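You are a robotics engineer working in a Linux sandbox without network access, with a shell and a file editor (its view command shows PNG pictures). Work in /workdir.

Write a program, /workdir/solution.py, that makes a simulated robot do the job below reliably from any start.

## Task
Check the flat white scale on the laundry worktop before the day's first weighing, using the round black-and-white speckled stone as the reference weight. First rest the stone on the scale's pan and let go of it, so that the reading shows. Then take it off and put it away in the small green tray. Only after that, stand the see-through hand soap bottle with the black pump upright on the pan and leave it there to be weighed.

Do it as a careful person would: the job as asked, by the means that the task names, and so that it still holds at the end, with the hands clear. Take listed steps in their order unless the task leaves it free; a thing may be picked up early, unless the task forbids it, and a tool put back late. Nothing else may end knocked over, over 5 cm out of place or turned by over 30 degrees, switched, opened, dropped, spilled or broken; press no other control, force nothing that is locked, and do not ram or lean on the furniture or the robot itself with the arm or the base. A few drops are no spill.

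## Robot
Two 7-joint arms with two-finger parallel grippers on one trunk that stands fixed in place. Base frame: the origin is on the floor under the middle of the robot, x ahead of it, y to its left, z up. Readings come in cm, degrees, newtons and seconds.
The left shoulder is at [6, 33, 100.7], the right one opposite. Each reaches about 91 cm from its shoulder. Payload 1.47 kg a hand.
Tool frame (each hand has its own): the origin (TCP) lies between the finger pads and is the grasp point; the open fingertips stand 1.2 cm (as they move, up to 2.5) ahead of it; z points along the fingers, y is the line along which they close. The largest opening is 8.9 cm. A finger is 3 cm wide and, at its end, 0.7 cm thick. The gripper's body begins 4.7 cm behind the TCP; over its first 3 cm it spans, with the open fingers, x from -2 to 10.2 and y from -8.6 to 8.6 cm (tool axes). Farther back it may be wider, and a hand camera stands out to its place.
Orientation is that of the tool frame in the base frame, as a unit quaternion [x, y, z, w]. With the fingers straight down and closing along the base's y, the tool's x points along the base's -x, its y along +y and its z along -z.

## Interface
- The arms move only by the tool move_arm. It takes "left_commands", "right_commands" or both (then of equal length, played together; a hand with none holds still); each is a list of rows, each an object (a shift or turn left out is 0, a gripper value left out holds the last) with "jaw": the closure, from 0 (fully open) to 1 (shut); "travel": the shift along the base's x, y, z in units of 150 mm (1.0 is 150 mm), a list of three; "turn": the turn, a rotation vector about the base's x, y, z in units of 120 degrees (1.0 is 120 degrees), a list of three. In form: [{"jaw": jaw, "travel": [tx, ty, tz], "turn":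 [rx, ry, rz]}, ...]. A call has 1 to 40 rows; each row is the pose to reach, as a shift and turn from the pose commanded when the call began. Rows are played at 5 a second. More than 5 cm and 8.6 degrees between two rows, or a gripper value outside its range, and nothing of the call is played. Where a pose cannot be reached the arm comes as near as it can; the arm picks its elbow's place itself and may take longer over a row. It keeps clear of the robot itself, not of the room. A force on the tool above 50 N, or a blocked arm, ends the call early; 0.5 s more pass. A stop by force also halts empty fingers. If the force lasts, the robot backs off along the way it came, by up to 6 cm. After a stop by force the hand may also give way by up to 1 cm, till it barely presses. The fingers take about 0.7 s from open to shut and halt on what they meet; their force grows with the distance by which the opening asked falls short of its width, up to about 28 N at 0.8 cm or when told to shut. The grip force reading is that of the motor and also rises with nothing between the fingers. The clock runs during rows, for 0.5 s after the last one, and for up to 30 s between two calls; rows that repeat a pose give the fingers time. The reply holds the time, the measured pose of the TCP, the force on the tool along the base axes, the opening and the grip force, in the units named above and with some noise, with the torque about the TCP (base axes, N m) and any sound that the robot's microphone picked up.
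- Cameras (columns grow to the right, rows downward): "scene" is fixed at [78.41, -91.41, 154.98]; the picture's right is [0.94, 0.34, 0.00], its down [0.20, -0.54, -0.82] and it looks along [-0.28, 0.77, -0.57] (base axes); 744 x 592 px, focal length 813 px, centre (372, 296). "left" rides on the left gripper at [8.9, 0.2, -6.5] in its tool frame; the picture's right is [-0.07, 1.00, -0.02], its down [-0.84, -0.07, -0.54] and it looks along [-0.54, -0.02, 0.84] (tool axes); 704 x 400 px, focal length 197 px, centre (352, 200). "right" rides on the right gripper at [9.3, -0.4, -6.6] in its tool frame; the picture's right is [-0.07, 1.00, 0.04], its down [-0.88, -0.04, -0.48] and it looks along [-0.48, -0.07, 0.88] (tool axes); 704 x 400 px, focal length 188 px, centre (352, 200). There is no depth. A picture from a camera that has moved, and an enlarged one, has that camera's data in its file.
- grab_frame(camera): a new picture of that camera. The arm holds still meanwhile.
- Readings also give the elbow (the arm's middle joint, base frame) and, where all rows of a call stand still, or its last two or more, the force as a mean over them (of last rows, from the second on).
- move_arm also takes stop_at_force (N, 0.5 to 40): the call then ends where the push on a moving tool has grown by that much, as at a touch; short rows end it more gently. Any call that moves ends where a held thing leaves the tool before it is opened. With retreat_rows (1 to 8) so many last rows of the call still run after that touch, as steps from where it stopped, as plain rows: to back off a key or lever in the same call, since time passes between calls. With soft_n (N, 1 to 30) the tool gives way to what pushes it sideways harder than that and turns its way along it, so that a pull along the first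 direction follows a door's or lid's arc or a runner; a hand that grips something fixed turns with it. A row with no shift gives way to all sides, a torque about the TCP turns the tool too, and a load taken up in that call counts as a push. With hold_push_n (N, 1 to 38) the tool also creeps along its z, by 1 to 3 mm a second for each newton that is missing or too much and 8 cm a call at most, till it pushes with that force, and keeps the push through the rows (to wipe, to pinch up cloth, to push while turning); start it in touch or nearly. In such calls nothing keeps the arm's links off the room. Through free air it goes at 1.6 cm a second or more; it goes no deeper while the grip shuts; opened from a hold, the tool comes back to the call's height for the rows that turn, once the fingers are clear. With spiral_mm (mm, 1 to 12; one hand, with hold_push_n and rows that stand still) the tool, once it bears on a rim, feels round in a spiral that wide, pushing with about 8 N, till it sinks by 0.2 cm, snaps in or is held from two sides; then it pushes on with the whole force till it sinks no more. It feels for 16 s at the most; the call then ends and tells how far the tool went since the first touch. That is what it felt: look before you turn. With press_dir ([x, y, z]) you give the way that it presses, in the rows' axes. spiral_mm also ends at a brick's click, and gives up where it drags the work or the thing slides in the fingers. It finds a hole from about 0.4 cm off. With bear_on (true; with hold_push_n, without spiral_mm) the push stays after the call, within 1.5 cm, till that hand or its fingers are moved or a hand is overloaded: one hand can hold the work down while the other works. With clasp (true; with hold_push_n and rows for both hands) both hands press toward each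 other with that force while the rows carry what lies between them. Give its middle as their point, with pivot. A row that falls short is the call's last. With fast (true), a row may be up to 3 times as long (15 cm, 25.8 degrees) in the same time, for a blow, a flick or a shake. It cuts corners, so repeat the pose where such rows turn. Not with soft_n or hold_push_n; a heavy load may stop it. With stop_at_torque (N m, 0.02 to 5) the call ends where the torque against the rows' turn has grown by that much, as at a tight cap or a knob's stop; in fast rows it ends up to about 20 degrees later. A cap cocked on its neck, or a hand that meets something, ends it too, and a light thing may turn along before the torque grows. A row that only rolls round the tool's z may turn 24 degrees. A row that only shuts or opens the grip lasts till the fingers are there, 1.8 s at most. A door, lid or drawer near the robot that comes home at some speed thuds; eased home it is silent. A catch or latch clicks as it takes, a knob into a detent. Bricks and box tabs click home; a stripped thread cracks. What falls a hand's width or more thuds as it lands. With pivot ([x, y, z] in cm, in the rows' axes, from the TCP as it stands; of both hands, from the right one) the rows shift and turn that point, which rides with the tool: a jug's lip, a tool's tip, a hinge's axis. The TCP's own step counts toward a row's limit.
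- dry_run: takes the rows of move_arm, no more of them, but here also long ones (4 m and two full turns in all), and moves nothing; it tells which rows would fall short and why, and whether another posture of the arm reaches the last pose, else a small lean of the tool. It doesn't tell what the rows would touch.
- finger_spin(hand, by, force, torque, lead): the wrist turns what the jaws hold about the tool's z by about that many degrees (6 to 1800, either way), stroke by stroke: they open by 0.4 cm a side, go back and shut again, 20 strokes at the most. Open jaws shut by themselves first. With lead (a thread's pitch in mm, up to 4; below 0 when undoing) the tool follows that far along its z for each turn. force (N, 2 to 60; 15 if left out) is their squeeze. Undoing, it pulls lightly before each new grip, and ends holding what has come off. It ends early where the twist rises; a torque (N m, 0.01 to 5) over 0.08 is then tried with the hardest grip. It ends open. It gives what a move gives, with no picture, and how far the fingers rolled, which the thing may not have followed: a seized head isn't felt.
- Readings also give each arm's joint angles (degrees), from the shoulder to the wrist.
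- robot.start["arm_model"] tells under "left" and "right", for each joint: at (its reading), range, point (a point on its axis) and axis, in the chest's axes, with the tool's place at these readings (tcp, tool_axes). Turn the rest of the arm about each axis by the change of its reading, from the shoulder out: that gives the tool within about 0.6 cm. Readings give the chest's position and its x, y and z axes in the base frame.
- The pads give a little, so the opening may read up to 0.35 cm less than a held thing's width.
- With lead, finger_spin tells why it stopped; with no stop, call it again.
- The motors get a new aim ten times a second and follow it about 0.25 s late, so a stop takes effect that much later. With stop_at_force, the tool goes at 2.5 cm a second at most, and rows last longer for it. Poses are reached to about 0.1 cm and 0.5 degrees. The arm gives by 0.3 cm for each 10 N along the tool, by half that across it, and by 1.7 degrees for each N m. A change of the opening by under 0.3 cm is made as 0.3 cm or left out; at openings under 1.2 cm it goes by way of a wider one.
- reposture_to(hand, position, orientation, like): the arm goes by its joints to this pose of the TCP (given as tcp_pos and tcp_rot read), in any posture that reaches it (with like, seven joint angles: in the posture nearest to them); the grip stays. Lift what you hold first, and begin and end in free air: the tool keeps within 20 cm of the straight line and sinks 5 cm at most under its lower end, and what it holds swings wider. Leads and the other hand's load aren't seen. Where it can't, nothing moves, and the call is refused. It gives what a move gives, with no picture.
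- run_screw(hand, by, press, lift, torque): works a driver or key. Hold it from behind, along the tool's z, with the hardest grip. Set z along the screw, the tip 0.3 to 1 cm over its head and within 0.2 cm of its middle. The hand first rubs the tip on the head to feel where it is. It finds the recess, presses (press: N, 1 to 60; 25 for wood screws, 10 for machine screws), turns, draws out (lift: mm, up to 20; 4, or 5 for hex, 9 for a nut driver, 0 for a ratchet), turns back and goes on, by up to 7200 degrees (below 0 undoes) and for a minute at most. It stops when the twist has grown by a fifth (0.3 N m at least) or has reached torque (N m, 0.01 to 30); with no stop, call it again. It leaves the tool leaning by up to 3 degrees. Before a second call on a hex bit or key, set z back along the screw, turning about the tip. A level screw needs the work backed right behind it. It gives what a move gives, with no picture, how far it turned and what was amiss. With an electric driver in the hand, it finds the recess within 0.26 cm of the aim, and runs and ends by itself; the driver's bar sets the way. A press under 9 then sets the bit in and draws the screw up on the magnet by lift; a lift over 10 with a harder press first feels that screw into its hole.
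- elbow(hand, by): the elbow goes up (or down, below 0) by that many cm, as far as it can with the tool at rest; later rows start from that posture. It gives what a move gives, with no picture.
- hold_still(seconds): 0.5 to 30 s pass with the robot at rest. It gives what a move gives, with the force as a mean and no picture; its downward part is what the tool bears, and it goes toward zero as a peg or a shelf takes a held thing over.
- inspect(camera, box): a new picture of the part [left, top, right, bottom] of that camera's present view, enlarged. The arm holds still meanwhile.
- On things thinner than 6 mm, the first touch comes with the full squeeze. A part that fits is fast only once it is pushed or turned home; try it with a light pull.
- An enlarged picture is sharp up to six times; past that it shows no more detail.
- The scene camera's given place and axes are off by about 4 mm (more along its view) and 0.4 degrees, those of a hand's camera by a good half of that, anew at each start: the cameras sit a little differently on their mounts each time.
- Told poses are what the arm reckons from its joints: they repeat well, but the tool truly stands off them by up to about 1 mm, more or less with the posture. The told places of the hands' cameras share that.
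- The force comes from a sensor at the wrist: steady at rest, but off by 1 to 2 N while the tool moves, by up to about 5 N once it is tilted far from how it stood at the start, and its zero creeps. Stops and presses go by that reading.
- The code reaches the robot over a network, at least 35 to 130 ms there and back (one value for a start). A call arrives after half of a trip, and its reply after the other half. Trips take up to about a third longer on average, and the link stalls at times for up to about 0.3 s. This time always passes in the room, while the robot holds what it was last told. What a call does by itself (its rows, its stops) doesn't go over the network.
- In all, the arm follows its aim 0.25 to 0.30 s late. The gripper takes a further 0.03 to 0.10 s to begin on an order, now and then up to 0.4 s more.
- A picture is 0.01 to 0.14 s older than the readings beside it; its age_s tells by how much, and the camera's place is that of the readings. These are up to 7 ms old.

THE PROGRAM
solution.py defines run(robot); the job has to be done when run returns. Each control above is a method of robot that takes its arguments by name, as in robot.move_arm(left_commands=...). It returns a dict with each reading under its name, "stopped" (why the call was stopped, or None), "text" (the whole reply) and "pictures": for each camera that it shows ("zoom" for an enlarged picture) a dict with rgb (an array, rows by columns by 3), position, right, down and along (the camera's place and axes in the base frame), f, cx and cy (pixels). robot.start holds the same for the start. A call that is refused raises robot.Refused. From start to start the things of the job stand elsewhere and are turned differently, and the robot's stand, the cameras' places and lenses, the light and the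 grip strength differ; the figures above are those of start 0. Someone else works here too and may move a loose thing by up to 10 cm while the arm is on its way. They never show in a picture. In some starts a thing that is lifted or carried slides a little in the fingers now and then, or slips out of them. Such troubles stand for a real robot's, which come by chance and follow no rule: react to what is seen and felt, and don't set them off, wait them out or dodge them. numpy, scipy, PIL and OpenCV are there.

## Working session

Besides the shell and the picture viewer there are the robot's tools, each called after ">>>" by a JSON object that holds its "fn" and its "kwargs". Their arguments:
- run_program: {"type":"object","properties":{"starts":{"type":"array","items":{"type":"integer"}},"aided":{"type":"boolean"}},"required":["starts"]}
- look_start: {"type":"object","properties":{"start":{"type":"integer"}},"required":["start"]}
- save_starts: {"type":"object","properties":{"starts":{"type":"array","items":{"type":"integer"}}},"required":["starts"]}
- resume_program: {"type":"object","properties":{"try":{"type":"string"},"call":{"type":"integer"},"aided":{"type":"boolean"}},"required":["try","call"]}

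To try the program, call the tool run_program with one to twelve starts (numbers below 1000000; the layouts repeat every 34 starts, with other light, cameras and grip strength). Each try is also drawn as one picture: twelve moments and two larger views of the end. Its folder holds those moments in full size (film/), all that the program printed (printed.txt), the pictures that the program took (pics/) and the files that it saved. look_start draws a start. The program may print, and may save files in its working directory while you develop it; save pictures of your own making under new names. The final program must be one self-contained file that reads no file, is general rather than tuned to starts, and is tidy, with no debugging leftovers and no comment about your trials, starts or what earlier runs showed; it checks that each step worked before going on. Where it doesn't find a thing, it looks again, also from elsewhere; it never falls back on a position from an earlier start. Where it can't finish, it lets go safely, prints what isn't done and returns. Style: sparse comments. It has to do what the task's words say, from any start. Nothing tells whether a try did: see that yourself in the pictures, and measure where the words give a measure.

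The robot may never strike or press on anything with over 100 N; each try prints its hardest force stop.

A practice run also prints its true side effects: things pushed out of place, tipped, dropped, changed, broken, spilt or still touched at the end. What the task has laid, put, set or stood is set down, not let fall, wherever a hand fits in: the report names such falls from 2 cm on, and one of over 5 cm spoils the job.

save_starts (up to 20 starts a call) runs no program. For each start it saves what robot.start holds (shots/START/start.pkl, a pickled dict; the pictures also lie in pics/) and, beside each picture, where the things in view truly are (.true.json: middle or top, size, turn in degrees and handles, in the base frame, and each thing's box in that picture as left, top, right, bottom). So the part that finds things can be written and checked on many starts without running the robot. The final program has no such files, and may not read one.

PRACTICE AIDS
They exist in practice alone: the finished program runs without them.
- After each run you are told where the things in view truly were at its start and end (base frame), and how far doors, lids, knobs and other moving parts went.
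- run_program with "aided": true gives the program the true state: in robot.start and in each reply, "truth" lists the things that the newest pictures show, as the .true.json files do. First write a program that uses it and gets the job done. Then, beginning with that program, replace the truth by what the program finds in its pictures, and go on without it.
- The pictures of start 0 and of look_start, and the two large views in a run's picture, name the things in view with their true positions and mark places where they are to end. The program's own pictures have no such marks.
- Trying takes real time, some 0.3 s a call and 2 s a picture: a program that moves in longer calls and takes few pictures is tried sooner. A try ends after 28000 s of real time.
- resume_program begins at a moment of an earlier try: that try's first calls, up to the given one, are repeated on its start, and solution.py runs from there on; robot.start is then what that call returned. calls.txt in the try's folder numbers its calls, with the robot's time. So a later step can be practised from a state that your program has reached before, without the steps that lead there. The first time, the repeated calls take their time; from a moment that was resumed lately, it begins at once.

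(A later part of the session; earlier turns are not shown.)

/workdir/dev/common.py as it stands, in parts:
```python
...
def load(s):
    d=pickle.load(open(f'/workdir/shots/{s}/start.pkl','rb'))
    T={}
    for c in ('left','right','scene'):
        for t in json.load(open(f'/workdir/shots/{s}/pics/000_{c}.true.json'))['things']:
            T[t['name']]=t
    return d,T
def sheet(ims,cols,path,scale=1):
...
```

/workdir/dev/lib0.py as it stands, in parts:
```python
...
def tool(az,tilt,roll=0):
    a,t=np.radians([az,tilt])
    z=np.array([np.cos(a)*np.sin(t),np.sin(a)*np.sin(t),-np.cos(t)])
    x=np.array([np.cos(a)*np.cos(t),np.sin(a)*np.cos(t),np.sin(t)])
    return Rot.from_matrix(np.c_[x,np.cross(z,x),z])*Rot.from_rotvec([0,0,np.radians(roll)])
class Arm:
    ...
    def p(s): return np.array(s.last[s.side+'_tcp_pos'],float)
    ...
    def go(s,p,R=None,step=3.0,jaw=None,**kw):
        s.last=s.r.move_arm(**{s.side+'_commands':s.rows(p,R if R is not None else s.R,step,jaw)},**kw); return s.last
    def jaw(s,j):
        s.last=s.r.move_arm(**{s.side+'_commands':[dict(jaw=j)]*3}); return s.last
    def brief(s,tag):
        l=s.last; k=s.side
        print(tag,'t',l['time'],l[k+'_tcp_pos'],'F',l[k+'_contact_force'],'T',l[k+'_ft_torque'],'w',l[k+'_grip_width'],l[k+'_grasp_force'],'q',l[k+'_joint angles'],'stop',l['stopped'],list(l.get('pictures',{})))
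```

View /workdir/start0/pics/000_scene.png

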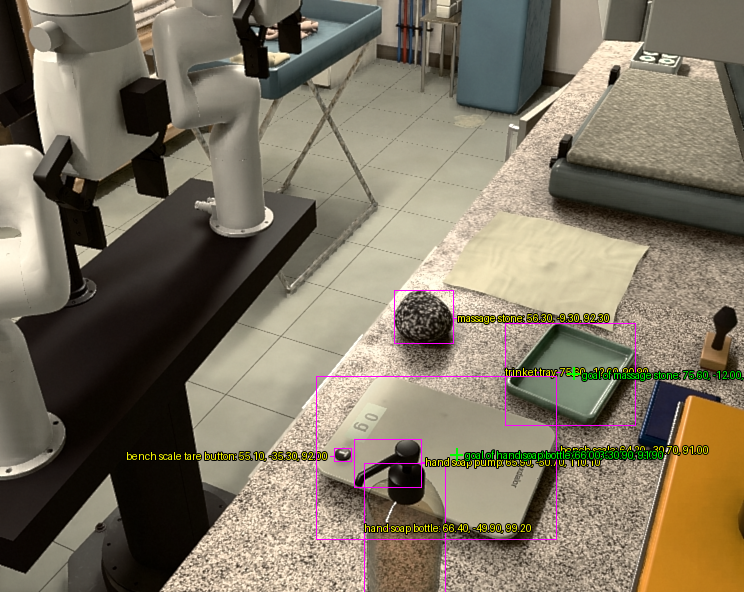

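```bash
cd /workdir/dev && python -c "
from common import *
d,T=load(0)
for k,t in T.items(): print(t)
print(d['arm_model']['right'])
"; ls /workdir/runs/008_start128 /workdir/runs/008_start128/*/ | head -70
```

```text
{'name': 'massage stone', 'centre': [56.3, -9.3, 92.3], 'size': [8.2, 7.7, 4.4], 'yaw': -44.0, 'tilt': 0, 'foot_top_z': [90.1, 94.5], 'box': [394, 290, 453, 343]}
{'name': 'bench scale pan', 'top': [66.0, -30.9, 91.9], 'size': [14.6, 14.0], 'yaw': -96.0}
{'name': 'trinket tray', 'centre': [75.6, -12.0, 90.9], 'size': [15.0, 11.0, 1.6], 'yaw': 76.0, 'tilt': 0, 'foot_top_z': [90.1, 91.7], 'box': [505, 323, 635, 425]}
{'name': 'hand soap bottle', 'centre': [66.4, -49.9, 99.2], 'size': [5.8, 5.8, 18.3], 'yaw': -51.0, 'tilt': 0, 'foot_top_z': [90.1, 108.4], 'box': [364, 463, 445, 592]}
{'name': 'hand soap pump', 'centre': [65.9, -50.7, 110.1], 'handles': [[66.4, -49.9, 110.8]], 'moves': 'slides', 'axis': [0.0, 0.0, -1.0], 'now': -0.0, 'shut_open': [0.0, 1.1], 'box': [354, 439, 421, 487]}
{'name': 'bench scale tare button', 'centre': [55.1, -35.3, 92.0], 'handles': [[55.1, -35.3, 92.1]], 'moves': 'slides', 'axis': [0.0, 0.0, -1.0], 'now': -0.0, 'shut_open': [0.0, 0.2], 'box': [334, 448, 351, 461]}
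{'name': 'refill beaker', 'centre': [57.0, -61.1, 93.8], 'size': [5.6, 5.5, 7.5], 'yaw': 84.0, 'tilt': 0, 'foot_top_z': [90.1, 97.6]}
{'name': 'bench scale', 'centre': [64.2, -30.7, 91.0], 'size': [17.0, 22.0, 1.8], 'yaw': -96.0, 'tilt': 0, 'foot_top_z': [90.1, 91.9], 'box': [316, 376, 556, 539]}
{'at': [-55.42, -31.93, 26.23, 103.15, 14.04, 105.61, 151.08], 'range': [[-175.0, 175.0], [-116.0, 118.0], [-175.0, 175.0], [-3.0, 181.0], [-175.0, 175.0], [-95.0, 178.0], [-175.0, 175.0]], 'point': [[6.0, -33.0, 0.0], [6.0, -33.0, 0.0], [-2.8, -20.24, 24.87], [1.38, -22.22, 27.36], [29.41, -35.53, 43.81], [29.41, -35.53, 43.81], [36.06, -39.2, 34.11]], 'axis': [[0.0, 0.0, 1.0], [0.8233, 0.5676, 0.0], [-0.3002, 0.4354, 0.8487], [0.5256, 0.818, -0.2337], [0.8434, -0.4652, 0.2689], [0.483, 0.8756, -0.0001], [-0.0002, 0.0, -1.0]], 'slides': [False, False, False, False, False, False, False], 'tcp': [36.06, -39.2, 19.13], 'tool_axes': [[-1.0, -0.0006, 0.0002], [-0.0006, 1.0, 0.0], [-0.0002, 0.0, -1.0]]}
/workdir/runs/008_start128:
calls.txt
film
film.png
pics
printed.txt
solution.py
survey.pkl

/workdir/runs/008_start128/film/:
00_0s.png
01_6s.png
02_6s.png
03_11s.png
04_11s.png
05_14s.png
06_14s.png
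07_22s.png
08_22s.png
09_28s.png
10_28s.png
11_28s.png

/workdir/runs/008_start128/pics/:
000_left.json
000_left.png
000_right.json
000_right.png
000_scene.json
000_scene.png
008_left.json
008_left.png
010_left.json
010_left.png
012_left.json
012_left.png
013_scene.json
013_scene.png
015_left.json
015_left.png
017_left.json
017_left.png
021_left.json
021_left.png
022_zoom.json
022_zoom.png
024_left.json
024_left.png
025_zoom.json
025_zoom.png
```

```bash
cd /workdir && cp solution.py dev/collect.py && cp dev/lib0.py solution.py && cat >> solution.py <<'EOF'
SH={'left':np.array([6,33,100.7]),'right':np.array([6,-33,100.7])}
UP=np.array([0,0,1.])
def hd(a): a=np.radians(a); return np.array([np.cos(a),np.sin(a),0])
def run(robot):
    T={t['name']:t for t in robot.start['truth']}
    def look(cam='scene',names=('massage stone','hand soap bottle')):
        r=robot.grab_frame(camera=cam)
        for t in r['truth']:
            T[t['name']]=t
            if t['name'] in names: print('   ',t['name'],t['centre'],t['yaw'],t['tilt'],t['foot_top_z'])
    z=T['massage stone']['foot_top_z'][0]
    pan=np.array(T['bench scale pan']['top'])
    side='right'; other='left'
    o=Arm(robot,other); a=Arm(robot,side)
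    v=o.p-SH[other]; az=np.radians(30)
    o.go([*o.p[:2],max(o.p[2],120)])
    o.go(SH[other]+27*hd(30)+[0,0,21],Rot.from_rotvec([0,0,az-np.arctan2(v[1],v[0])])*o.R)
    a.go([*a.p[:2],max(a.p[2],119)])
    m=robot.start['arm_model'][side]; roll=-m['at'][6]*np.array(m['axis'][6]); k=int(abs(m['at'][6])/20)+1
    a.last=robot.move_arm(**{side+'_commands':[dict(turn=[0,0,float(roll[2]*i/k/120)]) for i in range(1,k+1)]})
    def azi(p): v=p-SH[side]; return np.degrees(np.arctan2(v[1],v[0]))
    for dest in ('pan','tray'):
        look(); S=np.array(T['massage stone']['centre']); z0=T['massage stone']['foot_top_z'][0]
        az=(T['massage stone']['yaw']+75+90-azi(S)+90)%180-90+azi(S); R=tool(az,0)
        a.go([*S[:2],z+20],R); look(side); S=np.array(T['massage stone']['centre'])
        a.go([*S[:2],z0+7],R); look(side)
        a.go([*S[:2],z0+2.2],R,1,stop_at_force=6); a.brief('down')
        a.jaw(1); a.brief('shut'); look(side)
        a.go([*S[:2],z+9],R,2); a.brief('lift'); a.last=robot.hold_still(seconds=0.5); a.brief('hold'); look(side)
        D=pan if dest=='pan' else np.array([*T['trinket tray']['centre'][:2],z+0.4])
        if dest=='tray': R=tool((T['trinket tray']['yaw']+90-az+90)%180-90+az,0)
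        a.go([*D[:2],z+9],R); a.brief('over'); look(side)
        a.go(D+3.2*UP,R,2)
        a.go(D+1.4*UP,R,0.2,stop_at_force=3); a.brief('set'); print(a.last['text']); look(side)
        a.jaw(0); a.go([*D[:2],z+20],R); robot.hold_still(seconds=2); look()
    B=np.array(T['hand soap bottle']['centre']); B[2]=z+11.5; R=tool(azi(B)+5,62); d=R.apply([0,0,1])
    a.go([*a.p[:2],z+28],R); a.go(B-12*d,R); look(side); a.brief('pre')
    B=np.array(T['hand soap bottle']['centre']); B[2]=z+11.5
    a.go(B-5*d,R); look(side)
    a.go(B,R,1,stop_at_force=4); a.brief('in'); a.jaw(1); a.brief('shut'); look(side)
    a.go(B+4.5*UP,R,1.5); a.last=robot.hold_still(seconds=0.5); a.brief('hold'); look(side)
    R=tool(azi(pan)+5,62)
    a.go(pan+14.2*UP,R,2); a.brief('over'); look(side)
    a.go(pan+12.5*UP,R,1); a.go(pan+10.5*UP,R,0.2,stop_at_force=3); a.brief('set'); look(side)
    a.jaw(0); a.go(a.p-12*R.apply([0,0,1]),R,2); look(side); look()
EOF
```

```text
(no output)
```

>>> {"fn": "run_program", "kwargs": {"starts": [0], "aided": true}}

```text
start 0: the program crashed; ended at 42 s after 39 calls; force stops 0; side effects: massage stone is still touched; picture: runs/009_start0/film.png
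truly, at the start (base frame, cm): massage stone middle [56.3, -9.3, 92.3], turned -44.0 degrees; bench scale pan top [66.0, -30.9, 91.9], turned -96.0 degrees; trinket tray middle [75.6, -12.0, 90.9], turned 76.0 degrees; hand soap bottle middle [66.4, -49.9, 99.2], turned -51.0 degrees; hand soap pump middle [65.9, -50.7, 110.1], slid to -0.0 (shut 0.0, open 1.1); bench scale tare button middle [55.1, -35.3, 92.0], slid to -0.0 (shut 0.0, open 0.2); refill beaker middle [57.0, -61.1, 93.8], turned 84.0 degrees; bench scale middle [64.2, -30.7, 91.0], turned -96.0 degrees
truly, at the end (base frame, cm): massage stone middle [72.8, -17.0, 98.6], turned -10.0 degrees; bench scale pan top [66.0, -30.9, 91.9], turned -96.0 degrees; trinket tray middle [75.6, -12.0, 90.9], turned 76.0 degrees; hand soap bottle middle [66.4, -49.9, 99.2], turned -51.0 degrees; ink pad middle [88.5, -16.1, 90.8], turned 84.0 degrees; bench scale middle [64.2, -30.7, 91.0], turned -96.0 degrees; laundry unit third top drawer middle [68.6, -12.5, 74.9], slid to 4.31 (shut 0.0, open 39.0); check stamp middle [91.9, -2.4, 93.8], turned -96.0 degrees; bench scale tare button middle [55.1, -35.3, 92.0], slid to -0.0 (shut 0.0, open 0.2); folded duster middle [61.8, -10.8, 72.3]; folded duster middle [60.1, -26.2, 72.3]; linen guest cloth middle [68.5, 12.3, 90.1], its own corners [[79.4, -1.4, 90.1], [82.3, 22.3, 90.2], [58.4, 25.4, 90.1], [55.4, 1.7, 90.2]], 100% lying open; folded duster middle [63.3, 4.6, 72.3]; hand soap pump middle [65.9, -50.7, 110.1], slid to -0.0 (shut 0.0, open 1.1); laundry unit third third drawer middle [72.8, -13.0, 55.7], slid to 0.0 (shut 0.0, open 39.0)
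truly, parts that move: hand soap pump slides from 0 (shut) to 11 (open) mm: -0 at the start, -0 to -0 on the way, -0 at the end; bench scale tare button slides from 0 (shut) to 2 (open) mm: -0 at the start, -0 to -0 on the way, -0 at the end; laundry unit third top drawer slides from 0 (shut) to 390 (open) mm: 43.1 at the start, 43.1 to 43.1 on the way, 43.1 at the end; laundry unit third third drawer slides from 0 (shut) to 390 (open) mm: 0 at the start, 0 to 0 on the way, 0 at the end; shampoo canister tap turns from 0 (shut) to 90 (open) degrees: 0 at the start, 0 to 0 on the way, 0 at the end
stone [66.1, -30.8, 94.1] -42.0 0 [91.9, 96.3]
    hand soap bottle [66.4, -49.9, 99.2] -51.0 0 [90.1, 108.4]
    massage stone [66.1, -30.8, 94.1] -42.0 0 [91.9, 96.3]
    hand soap bottle [66.4, -49.9, 99.2] -51.0 0 [90.1, 108.4]
    massage stone [66.1, -30.8, 94.1] -42.0 0 [91.9, 96.3]
    hand soap bottle [66.4, -49.9, 99.2] -51.0 0 [90.1, 108.4]
    massage stone [66.1, -30.8, 94.1] -42.0 0 [91.9, 96.3]
    hand soap bottle [66.4, -49.9, 99.2] -51.0 0 [90.1, 108.4]
down t 35.0 [66.09, -30.84, 94.02] F [0.0, -0.2, 0.0] T [0.03, 0.01, 0.01] w 8.89 0.1 q [-17.1, 28.9, 24.8, 85.0, -12.1, 68.9, 66.3] stop None []
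shut t 36.4 [66.07, -30.86, 94.02] F [-0.3, 0.0, 0.0] T [0.01, -0.06, 0.0] w 7.44 27.5 q [-17.2, 28.8, 24.8, 85.3, -12.1, 68.7, 66.3] stop None []
    massage stone [66.2, -30.8, 94.1] -42.0 0 [91.9, 96.3]
    hand soap bottle [66.4, -49.9, 99.2] -51.0 0 [90.1, 108.4]
lift t 37.7 [66.14, -30.73, 99.06] F [0.1, -0.3, -3.1] T [0.05, 0.02, 0.0] w 7.44 27.9 q [-15.9, 27.6, 24.6, 78.4, -11.6, 76.4, 65.9] stop None []
hold t 38.8 [66.16, -30.74, 99.05] F [-0.2, -0.3, -3.2] T [0.04, -0.02, -0.01] w 7.44 27.5 q [-15.9, 27.6, 24.6, 78.4, -11.6, 76.4, 65.9] stop None []
    massage stone [66.3, -30.7, 99.1] -42.0 0 [96.9, 101.4]
    hand soap bottle [66.4, -49.9, 99.2] -51.0 0 [90.1, 108.4]
over t 40.9 [72.64, -17.68, 99.14] F [-0.1, -0.2, -3.2] T [0.03, 0.0, 0.0] w 7.44 27.9 q [8.6, 61.0, 23.8, 20.6, -20.9, 99.6, 43.9] stop None []
    massage stone [72.7, -17.6, 99.2] -12.0 1 [96.9, 101.4]
    hand soap bottle [66.4, -49.9, 99.2] -51.0 0 [90.1, 108.4]
Traceback (most recent call last):
  File "solution.py", line 61, in run
    a.go(D+1.4*UP,R,0.2,stop_at_force=3); a.brief('set'); print(a.last['text']); look(side)
    ~~~~^^^^^^^^^^^^^^^^^^^^^^^^^^^^^^^^
  File "solution.py", line 22, in go
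    s.last=s.r.move_arm(**{s.side+'_commands':s.rows(p,R if R is not None else s.R,step,jaw)},**kw); return s.last
           ~~~~~~~~~~~~^^^^^^^^^^^^^^^^^^^^^^^^^^^^^^^^^^^^^^^^^^^^^^^^^^^^^^^^^^^^^^^^^^^^^^^^^^^^
Refused: the rows must be a list of 1 to 40 entries
```

```bash
cd /workdir && grep -v '^    ' runs/009_start0/printed.txt | cut -c1-250 | head -24; python - <<'EOF'
s=open('/workdir/solution.py').read()
s=s.replace("R=tool(az,0)","R=tool(az,30)").replace("%180-90+az,0)","%180-90+az,30)").replace("R=tool((T['trinket tray']['yaw']+90-az+90)%180-90+az,30)","R=tool(5,30)")
s=s.replace("names=('massage stone','hand soap bottle')","names=N").replace("def run(robot):","N=['massage stone']\ndef run(robot):").replace("    B=np.array(T['hand soap bottle']['centre']); B[2]=z+11.5; R","    N[0]='hand soap bottle'\n    B=np.array(T['hand soap bottle']['centre']); B[2]=z+11.5; R").replace("print(a.last['text']); ","")
open('/workdir/solution.py','w').write(s)
EOF
```

```text
down t 15.0 [56.32, -9.32, 92.23] F [0.1, -0.1, 0.2] T [0.02, 0.02, 0.0] w 8.89 0.0 q [-2.8, 21.5, 32.4, 100.3, -12.9, 62.0, 92.9] stop None []
shut t 16.6 [56.32, -9.35, 92.25] F [-0.2, -0.6, 0.0] T [0.09, -0.05, -0.01] w 7.44 27.2 q [-2.8, 21.4, 32.3, 100.3, -12.9, 61.9, 92.9] stop None []
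lift t 18.0 [56.29, -9.23, 99.04] F [0.0, -0.2, -3.5] T [0.02, 0.0, 0.0] w 7.44 28.2 q [-2.5, 18.4, 32.7, 92.6, -10.0, 72.0, 91.0] stop None []
hold t 19.1 [56.33, -9.25, 99.03] F [-0.2, 0.0, -3.4] T [-0.01, -0.03, 0.0] w 7.44 28.2 q [-2.5, 18.5, 32.7, 92.6, -10.0, 71.9, 91.0] stop None []
over t 21.3 [66.01, -30.9, 99.21] F [0.0, -0.1, -3.0] T [0.04, -0.01, 0.0] w 7.39 27.4 q [-17.1, 27.5, 25.9, 78.7, -12.0, 76.5, 68.0] stop None []
set t 24.3 [66.0, -30.92, 94.32] F [0.4, 0.0, -2.1] T [-0.01, 0.04, 0.0] w 7.39 27.3 q [-17.1, 28.6, 24.9, 85.0, -12.5, 69.2, 68.5] stop stopped in row 6 (right hand): the force on the tool changed by as much as was asked; the commanded pose now lies
time: 24.3
left_tcp_pos: [29.38, 46.49, 121.68]
left_tcp_rot: [-0.651, 0.759, -0.001, -0.001]
left_contact_force: [-0.1, -0.1, 0.0]
left_ft_torque: [0.02, -0.02, -0.01]
left_grip_width: 8.89
left_grasp_force: 0.0
left_joint angles: [11.8, -35.9, -22.0, 102.8, -13.4, 110.6, -109.9]
left_elbow: [-6.62, 37.59, 127.32]
right_tcp_pos: [66.0, -30.92, 94.32]
right_tcp_rot: [0.87, -0.492, 0.0, 0.001]
right_contact_force: [0.4, 0.0, -2.1]
right_ft_torque: [-0.01, 0.04, 0.0]
right_grip_width: 7.39
right_grasp_force: 27.3
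right_joint angles: [-17.1, 28.6, 24.9, 85.0, -12.5, 69.2, 68.5]
right_elbow: [23.99, -36.19, 124.19]
right joints allow a turn about the tool's z of: [110.0, -260.0]
```

>>> {"fn": "run_program", "kwargs": {"starts": [0], "aided": true}}

```text
start 0: the program ran to its end; ended at 73 s after 64 calls; force stops 0; side effects: none; picture: runs/010_start0/film.png
truly, at the start (base frame, cm): massage stone middle [56.3, -9.3, 92.3], turned -44.0 degrees; bench scale pan top [66.0, -30.9, 91.9], turned -96.0 degrees; trinket tray middle [75.6, -12.0, 90.9], turned 76.0 degrees; hand soap bottle middle [66.4, -49.9, 99.2], turned -51.0 degrees; hand soap pump middle [65.9, -50.7, 110.1], slid to -0.0 (shut 0.0, open 1.1); bench scale tare button middle [55.1, -35.3, 92.0], slid to -0.0 (shut 0.0, open 0.2); refill beaker middle [57.0, -61.1, 93.8], turned 84.0 degrees; bench scale middle [64.2, -30.7, 91.0], turned -96.0 degrees
truly, at the end (base frame, cm): massage stone middle [75.5, -11.8, 92.7], turned 22.0 degrees; bench scale pan top [66.0, -30.9, 91.9], turned -96.0 degrees; trinket tray middle [75.6, -12.0, 90.9], turned 76.0 degrees; hand soap bottle middle [66.0, -30.9, 101.0], turned -34.0 degrees; hand soap pump middle [65.7, -31.8, 111.9], slid to -0.0 (shut 0.0, open 1.1); bench scale tare button middle [55.1, -35.3, 92.0], slid to -0.0 (shut 0.0, open 0.2); bench scale middle [64.2, -30.7, 91.0], turned -96.0 degrees; refill beaker middle [57.0, -61.1, 93.8], turned 84.0 degrees; folded duster middle [60.1, -26.2, 72.3]; shampoo canister tap middle [77.8, -64.6, 111.5], turned to 0.0 degrees (shut 0.0, open 90.0); ink pad middle [88.5, -16.1, 90.8], turned 84.0 degrees; laundry unit third top drawer middle [68.6, -12.5, 74.9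], slid to 4.31 (shut 0.0, open 39.0); folded duster middle [61.8, -10.8, 72.3]
truly, parts that move: hand soap pump slides from 0 (shut) to 11 (open) mm: -0 at the start, -0 to -0 on the way, -0 at the end; bench scale tare button slides from 0 (shut) to 2 (open) mm: -0 at the start, -0 to -0 on the way, -0 at the end; laundry unit third top drawer slides from 0 (shut) to 390 (open) mm: 43.1 at the start, 43.1 to 43.1 on the way, 43.1 at the end; laundry unit third third drawer slides from 0 (shut) to 390 (open) mm: 0 at the start, 0 to 0 on the way, 0 at the end; shampoo canister tap turns from 0 (shut) to 90 (open) degrees: 0 at the start, 0 to 0 on the way, 0 at the end; shower gel canister tap turns from 0 (shut) to 90 (open) degrees: 0 at the start, 0 to 0 on the way, 0 at the end
 [1.3, -0.7, -3.2] T [0.08, 0.16, -0.06] w 7.39 27.7 q [-24.4, 22.6, 43.3, 95.4, -48.8, 67.8, 94.4] stop None []
hold t 38.3 [66.22, -30.76, 99.02] F [1.2, -0.7, -3.0] T [0.1, 0.16, -0.05] w 7.39 28.2 q [-24.3, 22.6, 43.2, 95.4, -48.8, 67.7, 94.4] stop None []
    massage stone [66.3, -30.7, 98.9] -43.0 0 [96.7, 101.2]
over t 40.8 [75.58, -12.03, 99.06] F [-0.2, -0.9, -2.3] T [0.11, 0.05, 0.06] w 7.39 27.9 q [-18.0, 42.4, 53.4, 79.3, -54.2, 50.6, 41.5] stop None []
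    massage stone [75.4, -12.0, 98.6] 22.0 4 [96.0, 101.2]
set t 43.8 [75.59, -11.93, 93.37] F [0.1, -0.3, -1.1] T [0.09, 0.11, 0.04] w 7.39 27.0 q [-17.8, 45.9, 51.0, 82.9, -59.1, 45.3, 45.4] stop stopped in row 5 (right hand): the force on the tool changed by as much as was asked; the commanded pose now lies on the row's line, as far along as the tool got []
    massage stone [75.4, -11.9, 92.9] 22.0 4 [90.3, 95.5]
    massage stone [75.5, -11.8, 92.7] 22.0 0 [90.5, 94.9]
    hand soap bottle [66.4, -49.9, 99.2] -51.0 0 [90.1, 108.4]
pre t 55.0 [55.97, -47.95, 107.19] F [1.3, -1.0, 1.7] T [0.13, 0.31, 0.1] w 8.89 0.0 q [-55.9, -12.9, 20.5, 140.4, -69.7, -26.0, 59.8] stop None []
    hand soap bottle [66.4, -49.9, 99.2] -51.0 0 [90.1, 108.4]
in t 59.0 [66.44, -49.92, 101.72] F [1.0, -1.1, 1.6] T [0.13, 0.3, 0.13] w 8.89 0.1 q [-48.1, 11.6, 30.2, 131.6, -11.0, -23.5, 1.3] stop None []
shut t 60.5 [66.44, -49.89, 101.67] F [0.7, -0.6, 1.5] T [0.12, 0.25, 0.14] w 6.4 27.4 q [-47.9, 11.6, 30.0, 131.7, -10.8, -23.6, 1.1] stop None []
    hand soap bottle [66.4, -49.9, 99.2] -51.0 0 [90.1, 108.4]
hold t 62.9 [66.31, -49.99, 106.06] F [1.1, -1.2, -1.5] T [0.15, 0.32, 0.14] w 6.4 27.9 q [-59.4, 6.6, 38.9, 128.9, -23.9, -16.6, 14.8] stop None []
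    hand soap bottle [66.3, -50.0, 103.6] -52.0 0 [94.4, 112.8]
over t 65.7 [66.08, -30.87, 106.14] F [0.3, -1.1, -2.0] T [0.08, 0.22, 0.15] w 6.4 27.5 q [-58.9, 2.1, 51.9, 131.9, -40.4, -17.9, 30.8] stop None []
    hand soap bottle [66.0, -30.9, 103.7] -34.0 1 [94.5, 112.9]
set t 68.8 [66.01, -30.92, 103.5] F [0.4, -1.2, -1.4] T [0.08, 0.27, 0.17] w 6.4 27.7 q [-49.5, 5.3, 46.6, 136.2, -19.2, -22.1, 9.8] stop stopped in row 7 (right hand): the force on the tool changed by as much as was asked; the commanded pose now lies on the row's line, as far along as the tool got []
    hand soap bottle [66.0, -30.9, 101.0] -34.0 0 [91.9, 110.2]
    hand soap bottle [66.0, -30.9, 101.0] -34.0 0 [91.9, 110.2]
    hand soap bottle [66.0, -30.9, 101.0] -34.0 0 [91.9, 110.2]
```

```bash
cd /workdir && cut -c1-130 runs/010_start0/printed.txt | head -30; cat runs/010_start0/calls.txt | head -20 | cut -c1-200; sed -n '/^right joints allow/,+8p' runs/009_start0/printed.txt | cut -c1-300
```

```text
    massage stone [56.3, -9.3, 92.3] -44.0 0 [90.1, 94.5]
    massage stone [56.3, -9.3, 92.3] -44.0 0 [90.1, 94.5]
    massage stone [56.3, -9.3, 92.3] -44.0 0 [90.1, 94.5]
down t 14.8 [56.27, -9.39, 92.26] F [1.2, -0.8, 0.4] T [0.13, 0.18, -0.05] w 8.89 0.1 q [-1.8, 27.9, 46.4, 98.8, -50.6, 76.5, 121.
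shut t 16.4 [56.27, -9.29, 92.37] F [0.8, 1.6, 2.2] T [0.03, 0.11, -0.03] w 7.39 27.9 q [-1.9, 27.7, 46.5, 99.0, -50.6, 76.2, 121.
    massage stone [56.4, -9.2, 92.3] -44.0 0 [90.1, 94.5]
lift t 17.8 [56.29, -9.46, 99.08] F [1.5, -0.4, -3.0] T [0.05, 0.19, -0.08] w 7.39 28.0 q [-2.8, 24.1, 49.1, 93.2, -47.3, 83.4, 11
hold t 18.9 [56.29, -9.42, 99.07] F [1.2, -0.3, -3.1] T [0.05, 0.16, -0.06] w 7.39 27.6 q [-2.7, 24.1, 49.1, 93.2, -47.4, 83.3, 11
    massage stone [56.4, -9.3, 99.0] -44.0 0 [96.7, 101.3]
over t 21.1 [66.03, -30.9, 99.09] F [0.8, -0.3, -2.8] T [0.08, 0.11, -0.02] w 7.39 27.9 q [-23.9, 21.5, 42.1, 96.3, -48.0, 66.8, 9
    massage stone [66.1, -30.8, 99.0] -44.0 1 [96.7, 101.3]
set t 24.1 [66.02, -30.9, 94.2] F [1.2, -0.7, -2.2] T [0.16, 0.16, -0.03] w 7.39 28.1 q [-24.2, 24.9, 41.9, 100.0, -52.6, 62.7, 98
    massage stone [66.1, -30.8, 94.1] -44.0 0 [91.9, 96.4]
    massage stone [66.2, -30.8, 94.1] -44.0 0 [91.9, 96.3]
    massage stone [66.2, -30.8, 94.1] -44.0 0 [91.9, 96.3]
    massage stone [66.2, -30.8, 94.1] -44.0 0 [91.9, 96.3]
    massage stone [66.2, -30.8, 94.1] -44.0 0 [91.9, 96.3]
down t 34.6 [66.23, -30.8, 94.03] F [1.2, -0.8, 0.3] T [0.12, 0.19, -0.05] w 8.89 0.0 q [-23.0, 24.9, 40.4, 99.9, -52.3, 62.1, 98.
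shut t 36.0 [66.23, -30.8, 94.16] F [1.4, -1.3, 2.8] T [0.11, 0.17, -0.1] w 7.39 28.3 q [-22.8, 24.9, 40.3, 99.6, -52.1, 62.4, 98.
    massage stone [66.3, -30.7, 94.1] -42.0 0 [91.9, 96.3]
lift t 37.2 [66.22, -30.8, 99.0] F [1.3, -0.7, -3.2] T [0.08, 0.16, -0.06] w 7.39 27.7 q [-24.4, 22.6, 43.3, 95.4, -48.8, 67.8, 94
hold t 38.3 [66.22, -30.76, 99.02] F [1.2, -0.7, -3.0] T [0.1, 0.16, -0.05] w 7.39 28.2 q [-24.3, 22.6, 43.2, 95.4, -48.8, 67.7, 9
    massage stone [66.3, -30.7, 98.9] -43.0 0 [96.7, 101.2]
over t 40.8 [75.58, -12.03, 99.06] F [-0.2, -0.9, -2.3] T [0.11, 0.05, 0.06] w 7.39 27.9 q [-18.0, 42.4, 53.4, 79.3, -54.2, 50.6, 
    massage stone [75.4, -12.0, 98.6] 22.0 4 [96.0, 101.2]
set t 43.8 [75.59, -11.93, 93.37] F [0.1, -0.3, -1.1] T [0.09, 0.11, 0.04] w 7.39 27.0 q [-17.8, 45.9, 51.0, 82.9, -59.1, 45.3, 45
    massage stone [75.4, -11.9, 92.9] 22.0 4 [90.3, 95.5]
    massage stone [75.5, -11.8, 92.7] 22.0 0 [90.5, 94.9]
    hand soap bottle [66.4, -49.9, 99.2] -51.0 0 [90.1, 108.4]
pre t 55.0 [55.97, -47.95, 107.19] F [1.3, -1.0, 1.7] T [0.13, 0.31, 0.1] w 8.89 0.0 q [-55.9, -12.9, 20.5, 140.4, -69.7, -26.0, 5
1 0.8 s move_arm
2 4.5 s move_arm
3 5.3 s move_arm
4 7.5 s move_arm
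5 7.5 s grab_frame
6 10.7 s move_arm
7 10.7 s grab_frame
8 12.3 s move_arm
9 12.3 s grab_frame
10 14.8 s move_arm
11 16.4 s move_arm
12 16.4 s grab_frame
13 17.8 s move_arm
14 18.9 s hold_still
15 18.9 s grab_frame
16 21.1 s move_arm
17 21.1 s grab_frame
18 22.1 s move_arm
19 24.1 s move_arm
20 24.1 s grab_frame
right joints allow a turn about the tool's z of: [110.0, -260.0]
chest position: [-0.0, 0.0, 100.7]
chest axes: [[1.0, 0.0, 0.0], [0.0, 1.0, 0.0], [0.0, 0.0, 1.0]]
stopped in row 6 (right hand): the force on the tool changed by as much as was asked; the commanded pose now lies on the row's line, as far along as the tool got
    massage stone [66.1, -30.9, 94.2] -43.0 2 [91.8, 96.6]
    hand soap bottle [66.4, -49.9, 99.2] -51.0 0 [90.1, 108.4]
    massage stone [66.1, -30.8, 94.1] -42.0 0 [91.9, 96.3]
    hand soap bottle [66.4, -49.9, 99.2] -51.0 0 [90.1, 108.4]
    massage stone [66.1, -30.8, 94.1] -42.0 0 [91.9, 96.3]
```

View /workdir/runs/010_start0/film.png

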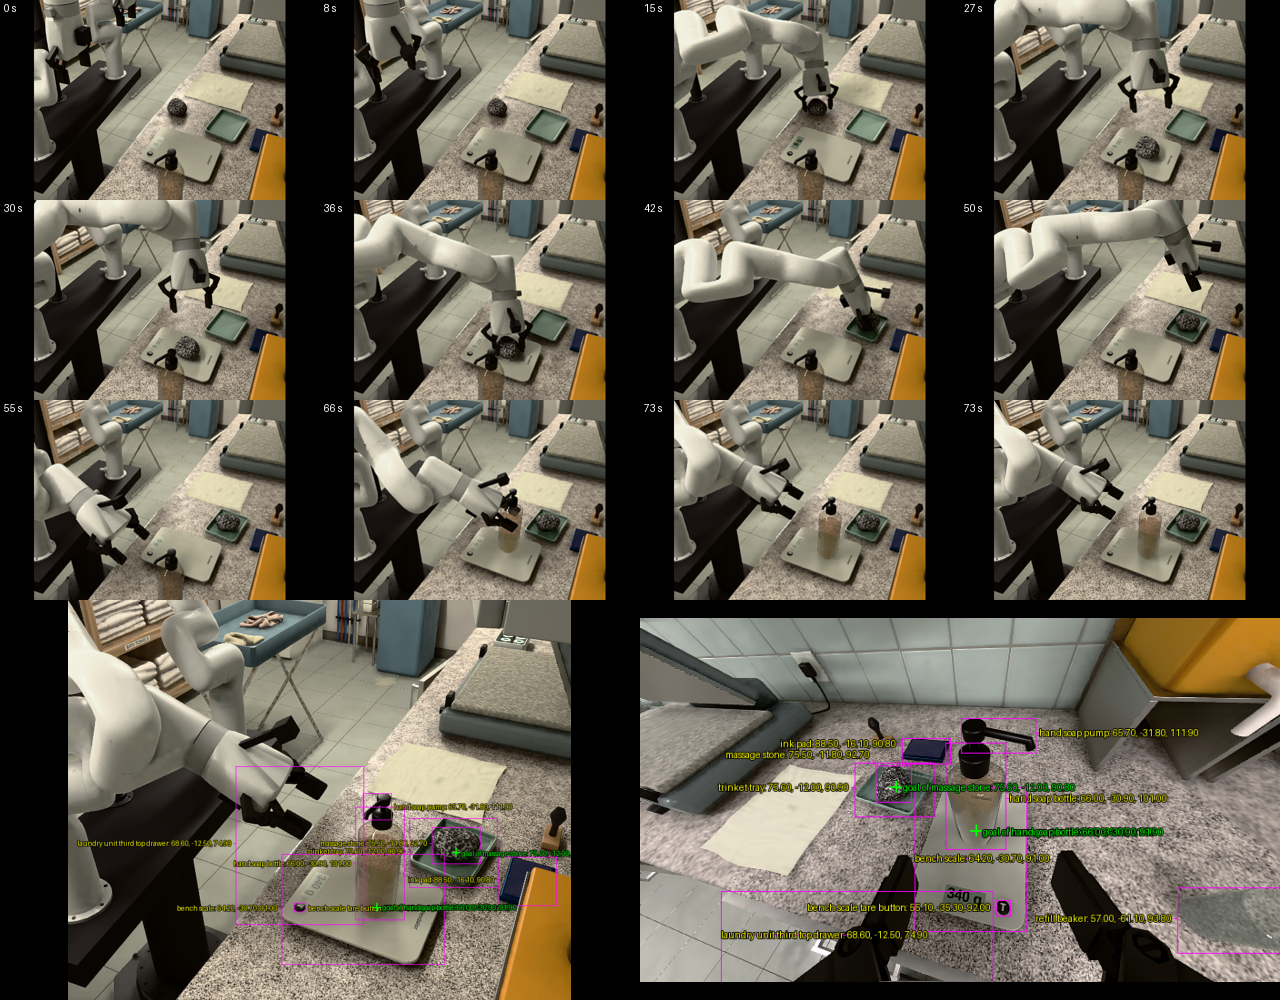

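```bash
cd /workdir/dev && python -c "
from common import *
fs=sorted(glob.glob('../runs/010_start0/pics/*_right.png')); print([f[-13:-10] for f in fs])
sel=[fs[i] for i in (2,4,-7,-6,-5,-3)]
sheet([cv2.imread(f)[...,::-1] for f in sel],2,'a.png')
"
```

```text
['000', '008', '010', '014', '017', '020', '023', '031', '033', '037', '040', '042', '046', '055', '057', '061', '064', '067', '070', '074']
```

View /workdir/dev/a.png

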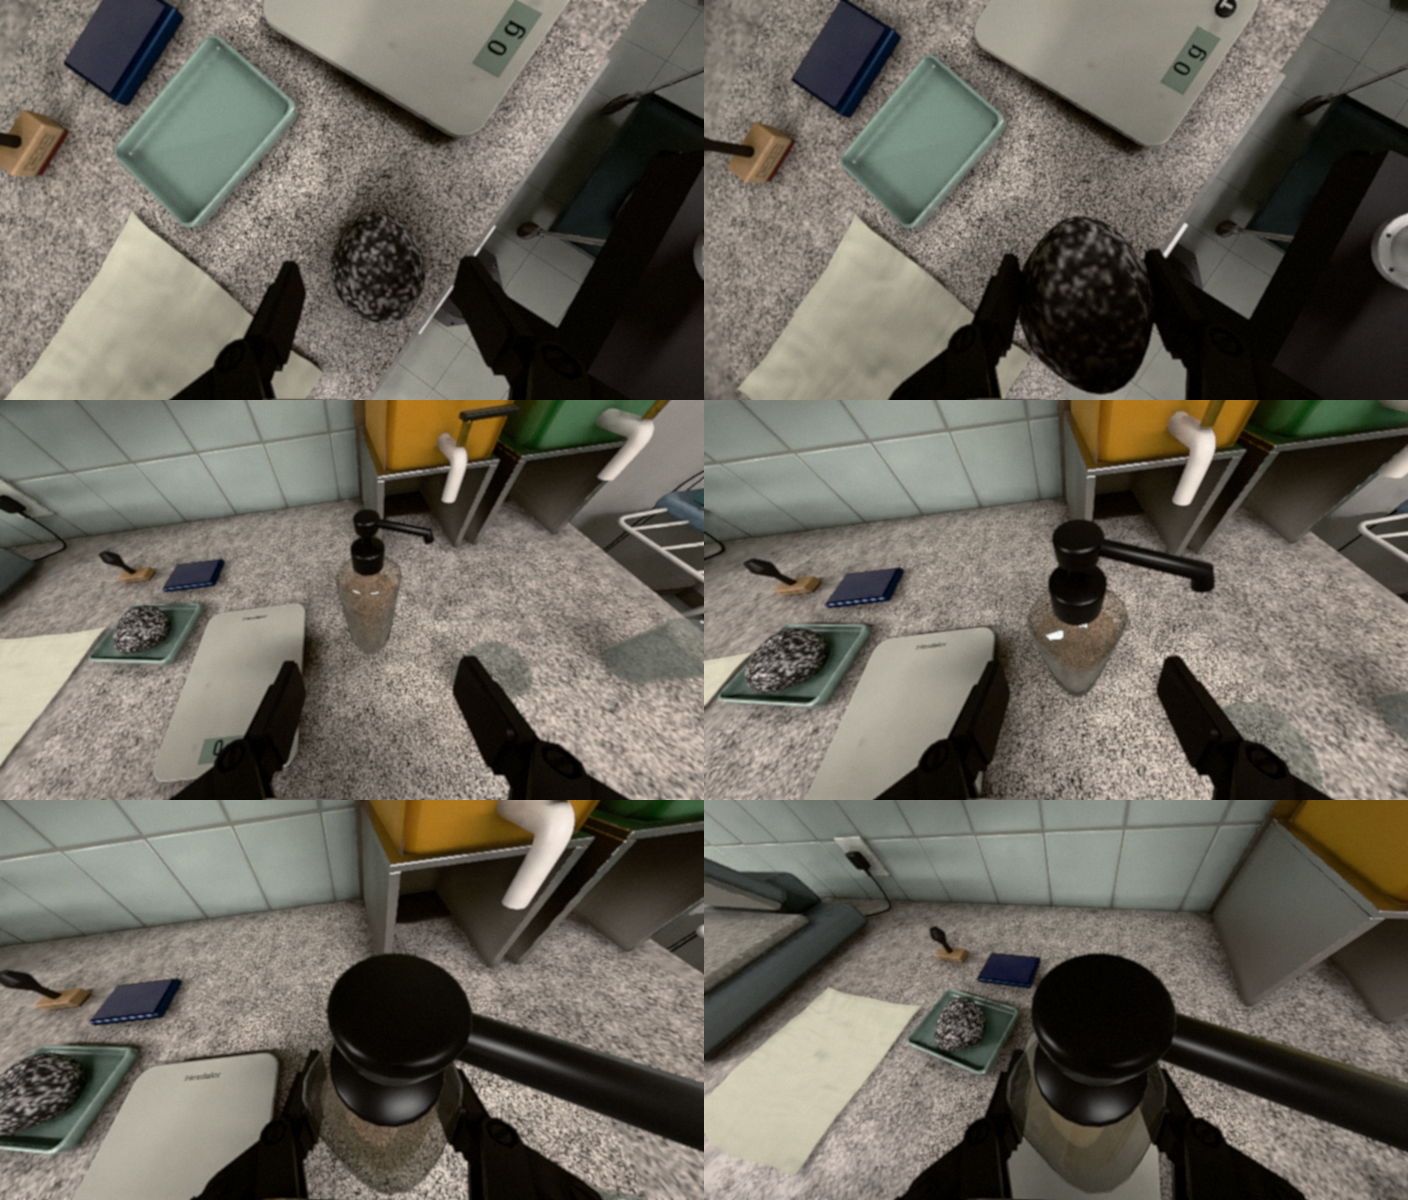

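```bash
cd /workdir/dev && python -c "
from common import *
R=[]
for s in range(100):
    d,T=load(s); b=T['hand soap bottle']; st=T['massage stone']
    R.append(b['size']+[T['hand soap pump']['handles'][0][2]-b['foot_top_z'][0] if 'hand soap pump' in T else np.nan]+st['size']+T['trinket tray']['size']+T['bench scale']['size'])
print(np.nanpercentile(R,[0,50,100],axis=0).round(1))
"; cd ..; cp dev/lib0.py solution.py; cat >> solution.py <<'EOF'
def run(robot):
    a=Arm(robot,'right')
    def mv(tag,t,n,**kw):
        rows=[dict(travel=[x*k/n/15 for x in t]) for k in range(1,n+1)]
        print('dry',robot.dry_run(right_commands=rows[-1:]))
        a.last=robot.move_arm(right_commands=rows,**kw); a.brief(tag); print(a.last['text'].split('chest axes')[-1][55:])
    mv('up',[0,0,30],12)
    mv('down',[0,0,-5],3)
    mv('down',[0,0,-5],3)
EOF
```

```text
Traceback (most recent call last):
  File "<string>", line 6, in <module>
    R.append(b['size']+[T['hand soap pump']['handles'][0][2]-b['foot_top_z'][0] if 'hand soap pump' in T else np.nan]+st['size']+T['trinket tray']['size']+T['bench scale']['size'])
                                                                                                                                                           ~^^^^^^^^^^^^^^^
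KeyError: 'bench scale'
```

>>> {"fn": "run_program", "kwargs": {"starts": [0], "aided": true}}

```text
start 0: the program ran to its end; ended at 5 s after 6 calls; force stops 0; side effects: none; picture: runs/011_start0/film.png
truly, at the start (base frame, cm): massage stone middle [56.3, -9.3, 92.3], turned -44.0 degrees; bench scale pan top [66.0, -30.9, 91.9], turned -96.0 degrees; trinket tray middle [75.6, -12.0, 90.9], turned 76.0 degrees; hand soap bottle middle [66.4, -49.9, 99.2], turned -51.0 degrees; hand soap pump middle [65.9, -50.7, 110.1], slid to -0.0 (shut 0.0, open 1.1); bench scale tare button middle [55.1, -35.3, 92.0], slid to -0.0 (shut 0.0, open 0.2); refill beaker middle [57.0, -61.1, 93.8], turned 84.0 degrees; bench scale middle [64.2, -30.7, 91.0], turned -96.0 degrees
truly, at the end (base frame, cm): massage stone middle [56.3, -9.3, 92.3], turned -44.0 degrees; bench scale pan top [66.0, -30.9, 91.9], turned -96.0 degrees; trinket tray middle [75.6, -12.0, 90.9], turned 76.0 degrees; hand soap bottle middle [66.4, -49.9, 99.2], turned -51.0 degrees; hand soap pump middle [65.9, -50.7, 110.1], slid to -0.0 (shut 0.0, open 1.1); bench scale tare button middle [55.1, -35.3, 92.0], slid to -0.0 (shut 0.0, open 0.2)
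truly, parts that move: hand soap pump slides from 0 (shut) to 11 (open) mm: -0 at the start, -0 to -0 on the way, -0 at the end; bench scale tare button slides from 0 (shut) to 2 (open) mm: -0 at the start, -0 to -0 on the way, -0 at the end
refill beaker', 'centre': [57.0, -61.1, 93.8], 'size': [5.6, 5.5, 7.5], 'yaw': 84.0, 'tilt': 0, 'foot_top_z': [90.1, 97.6]}, {'name': 'bench scale', 'centre': [64.2, -30.7, 91.0], 'size': [17.0, 22.0, 1.8], 'yaw': -96.0, 'tilt': 0, 'foot_top_z': [90.1, 91.9]}], 'pictures': {}}
up t 2.3 [36.03, -39.21, 136.65] F [0.2, -0.3, -0.2] T [0.04, 0.02, 0.0] w 8.89 0.0 q [-33.1, 13.4, 45.6, 21.1, -18.1, 148.0, 176.2] stop None []
1.0]]
dry {'stopped': None, 'text': 'every row is in reach', 'every row is in reach': '', 'truth': [{'name': 'massage stone', 'centre': [56.3, -9.3, 92.3], 'size': [8.2, 7.7, 4.4], 'yaw': -44.0, 'tilt': 0, 'foot_top_z': [90.1, 94.5]}, {'name': 'bench scale pan', 'top': [66.0, -30.9, 91.9], 'size': [14.6, 14.0], 'yaw': -96.0}, {'name': 'trinket tray', 'centre': [75.6, -12.0, 90.9], 'size': [15.0, 11.0, 1.6], 'yaw': 76.0, 'tilt': 0, 'foot_top_z': [90.1, 91.7]}, {'name': 'hand soap bottle', 'centre': [66.4, -49.9, 99.2], 'size': [5.8, 5.8, 18.3], 'yaw': -51.0, 'tilt': 0, 'foot_top_z': [90.1, 108.4]}, {'name': 'hand soap pump', 'centre': [65.9, -50.7, 110.1], 'handles': [[66.4, -49.9, 110.8]], 'moves': 'slides', 'axis': [0.0, 0.0, -1.0], 'now': -0.0, 'shut_open': [0.0, 1.1]}], 'pictures': {}}
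down t 3.9 [35.98, -39.11, 131.62] F [0.2, -0.5, 0.0] T [0.08, 0.03, 0.0] w 8.89 0.0 q [-69.1, -16.7, 37.8, 66.4, 12.5, 126.4, 154.7] stop None []

dry {'stopped': None, 'text': 'every row is in reach', 'every row is in reach': '', 'truth': [{'name': 'massage stone', 'centre': [56.3, -9.3, 92.3], 'size': [8.2, 7.7, 4.4], 'yaw': -44.0, 'tilt': 0, 'foot_top_z': [90.1, 94.5]}, {'name': 'bench scale pan', 'top': [66.0, -30.9, 91.9], 'size': [14.6, 14.0], 'yaw': -96.0}, {'name': 'trinket tray', 'centre': [75.6, -12.0, 90.9], 'size': [15.0, 11.0, 1.6], 'yaw': 76.0, 'tilt': 0, 'foot_top_z': [90.1, 91.7]}, {'name': 'hand soap bottle', 'centre': [66.4, -49.9, 99.2], 'size': [5.8, 5.8, 18.3], 'yaw': -51.0, 'tilt': 0, 'foot_top_z': [90.1, 108.4]}, {'name': 'hand soap pump', 'centre': [65.9, -50.7, 110.1], 'handles': [[66.4, -49.9, 110.8]], 'moves': 'slides', 'axis': [0.0, 0.0, -1.0], 'now': -0.0, 'shut_open': [0.0, 1.1]}, {'name': 'bench scale tare button', 'centre': [55.1, -35.3, 92.0], 'handles': [[55.1, -35.3, 92.1]], 'moves': 'slides', 'axis': [0.0, 0.0, -1.0], 'now': -0.0, 'shut_open': [0.0, 0.2]}], 'pictures': {}}
down t 5.1 [35.93, -39.11, 126.63] F [0.0, -0.1, 0.2] T [0.02, 0.01, 0.01] w 8.89 0.1 q [-67.0, -26.5, 32.3, 84.5, 15.5, 117.4, 149.4] stop None []
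```

```bash
cd /workdir/dev && head -1 ../runs/011_start0/printed.txt | cut -c1-420; python -c "
from common import *
R=[]
for s in range(100):
    d,T=load(s); b=T['hand soap bottle']; st=T['massage stone']
    R.append(b['size']+[T['hand soap pump']['handles'][0][2]-b['foot_top_z'][0] if 'hand soap pump' in T else np.nan]+st['size']+T['trinket tray']['size']+T.get('bench scale',{'size':[np.nan]*3})['size'])
print(np.nanpercentile(R,[0,50,100],axis=0).round(1))
np.set_printoptions(precision=0,suppress=True,linewidth=200)
for s in range(0,34,3):
    d,T=load(s); print(s,[ (np.array(d[k+'_tcp_pos']),np.array(d[k+'_joint angles'])[[2,6]]) for k in ('left','right')], d['chest position'])
"
```

```text
dry {'stopped': None, 'text': 'right hand would fall short: row 1 (row 1: the arm is stretched; short by 13.2 cm and 0.0 degrees; no clear posture reaches the last pose from here)', 'right hand would fall short': 'row 1 (row 1: the arm is stretched; short by 13.2 cm and 0.0 degrees; no clear posture reaches the last pose from here)', 'truth': [{'name': 'massage stone', 'centre': [56.3, -9.3, 92.3], 'size': [8.2, 7.7,
[[ 5.8  5.8 18.3 20.7  8.2  7.7  4.4 15.  11.   1.6 17.  22.   1.8]
 [ 5.8  5.8 18.3 20.7  8.2  7.7  4.4 15.  11.   1.6 17.  22.   1.8]
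 [ 5.8  5.8 18.3 20.7  8.2  7.7  4.4 15.  11.   1.6 17.  22.   1.8]]
0 [(array([ 32.,   0., 121.]), array([  11., -130.])), (array([ 36., -39., 120.]), array([ 26., 151.]))] [-0.0, 0.0, 100.7]
3 [(array([ 42.,  51., 122.]), array([ 19., 150.])), (array([ 32., -22., 122.]), array([ -26., -138.]))] [0.01, -0.0, 100.7]
6 [(array([ 38.,  11., 117.]), array([ -14., -142.])), (array([ 37., -13., 116.]), array([ -20., -140.]))] [0.01, 0.01, 100.71]
9 [(array([ 32.,  -2., 120.]), array([   7., -126.])), (array([ 33., -45., 113.]), array([ 23., 138.]))] [-0.01, 0.02, 100.68]
12 [(array([ 32.,  -0., 121.]), array([   5., -128.])), (array([ 28., -27., 118.]), array([ -22., -136.]))] [-0.01, 0.01, 100.7]
15 [(array([ 32.,  -1., 119.]), array([   6., -128.])), (array([ 19., -71., 117.]), array([ -2., 109.]))] [0.0, -0.01, 100.69]
18 [(array([ 19.,  71., 117.]), array([ -2., 109.])), (array([ 32.,   4., 118.]), array([   3., -125.]))] [-0.01, 0.03, 100.69]
21 [(array([ 31.,  -6., 115.]), array([   3., -123.])), (array([ 36., -50., 113.]), array([ 22., 140.]))] [0.02, -0.0, 100.71]
24 [(array([ 39.,  -7., 111.]), array([   4., -129.])), (array([ 27., -41., 122.]), array([ 18., 137.]))] [-0.01, -0.0, 100.68]
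27 [(array([ 32.,  -3., 117.]), array([   6., -126.])), (array([ 31., -44., 117.]), array([ 21., 138.]))] [0.02, 0.0, 100.71]
30 [(array([ 42.,  50., 117.]), array([ 43., 143.])), (array([ 39.,   5., 112.]), array([   4., -131.]))] [-0.0, 0.02, 100.69]
33 [(array([ 39.,   2., 115.]), array([  10., -137.])), (array([ 28., -27., 121.]), array([ -22., -137.]))] [0.02, -0.02, 100.68]
```

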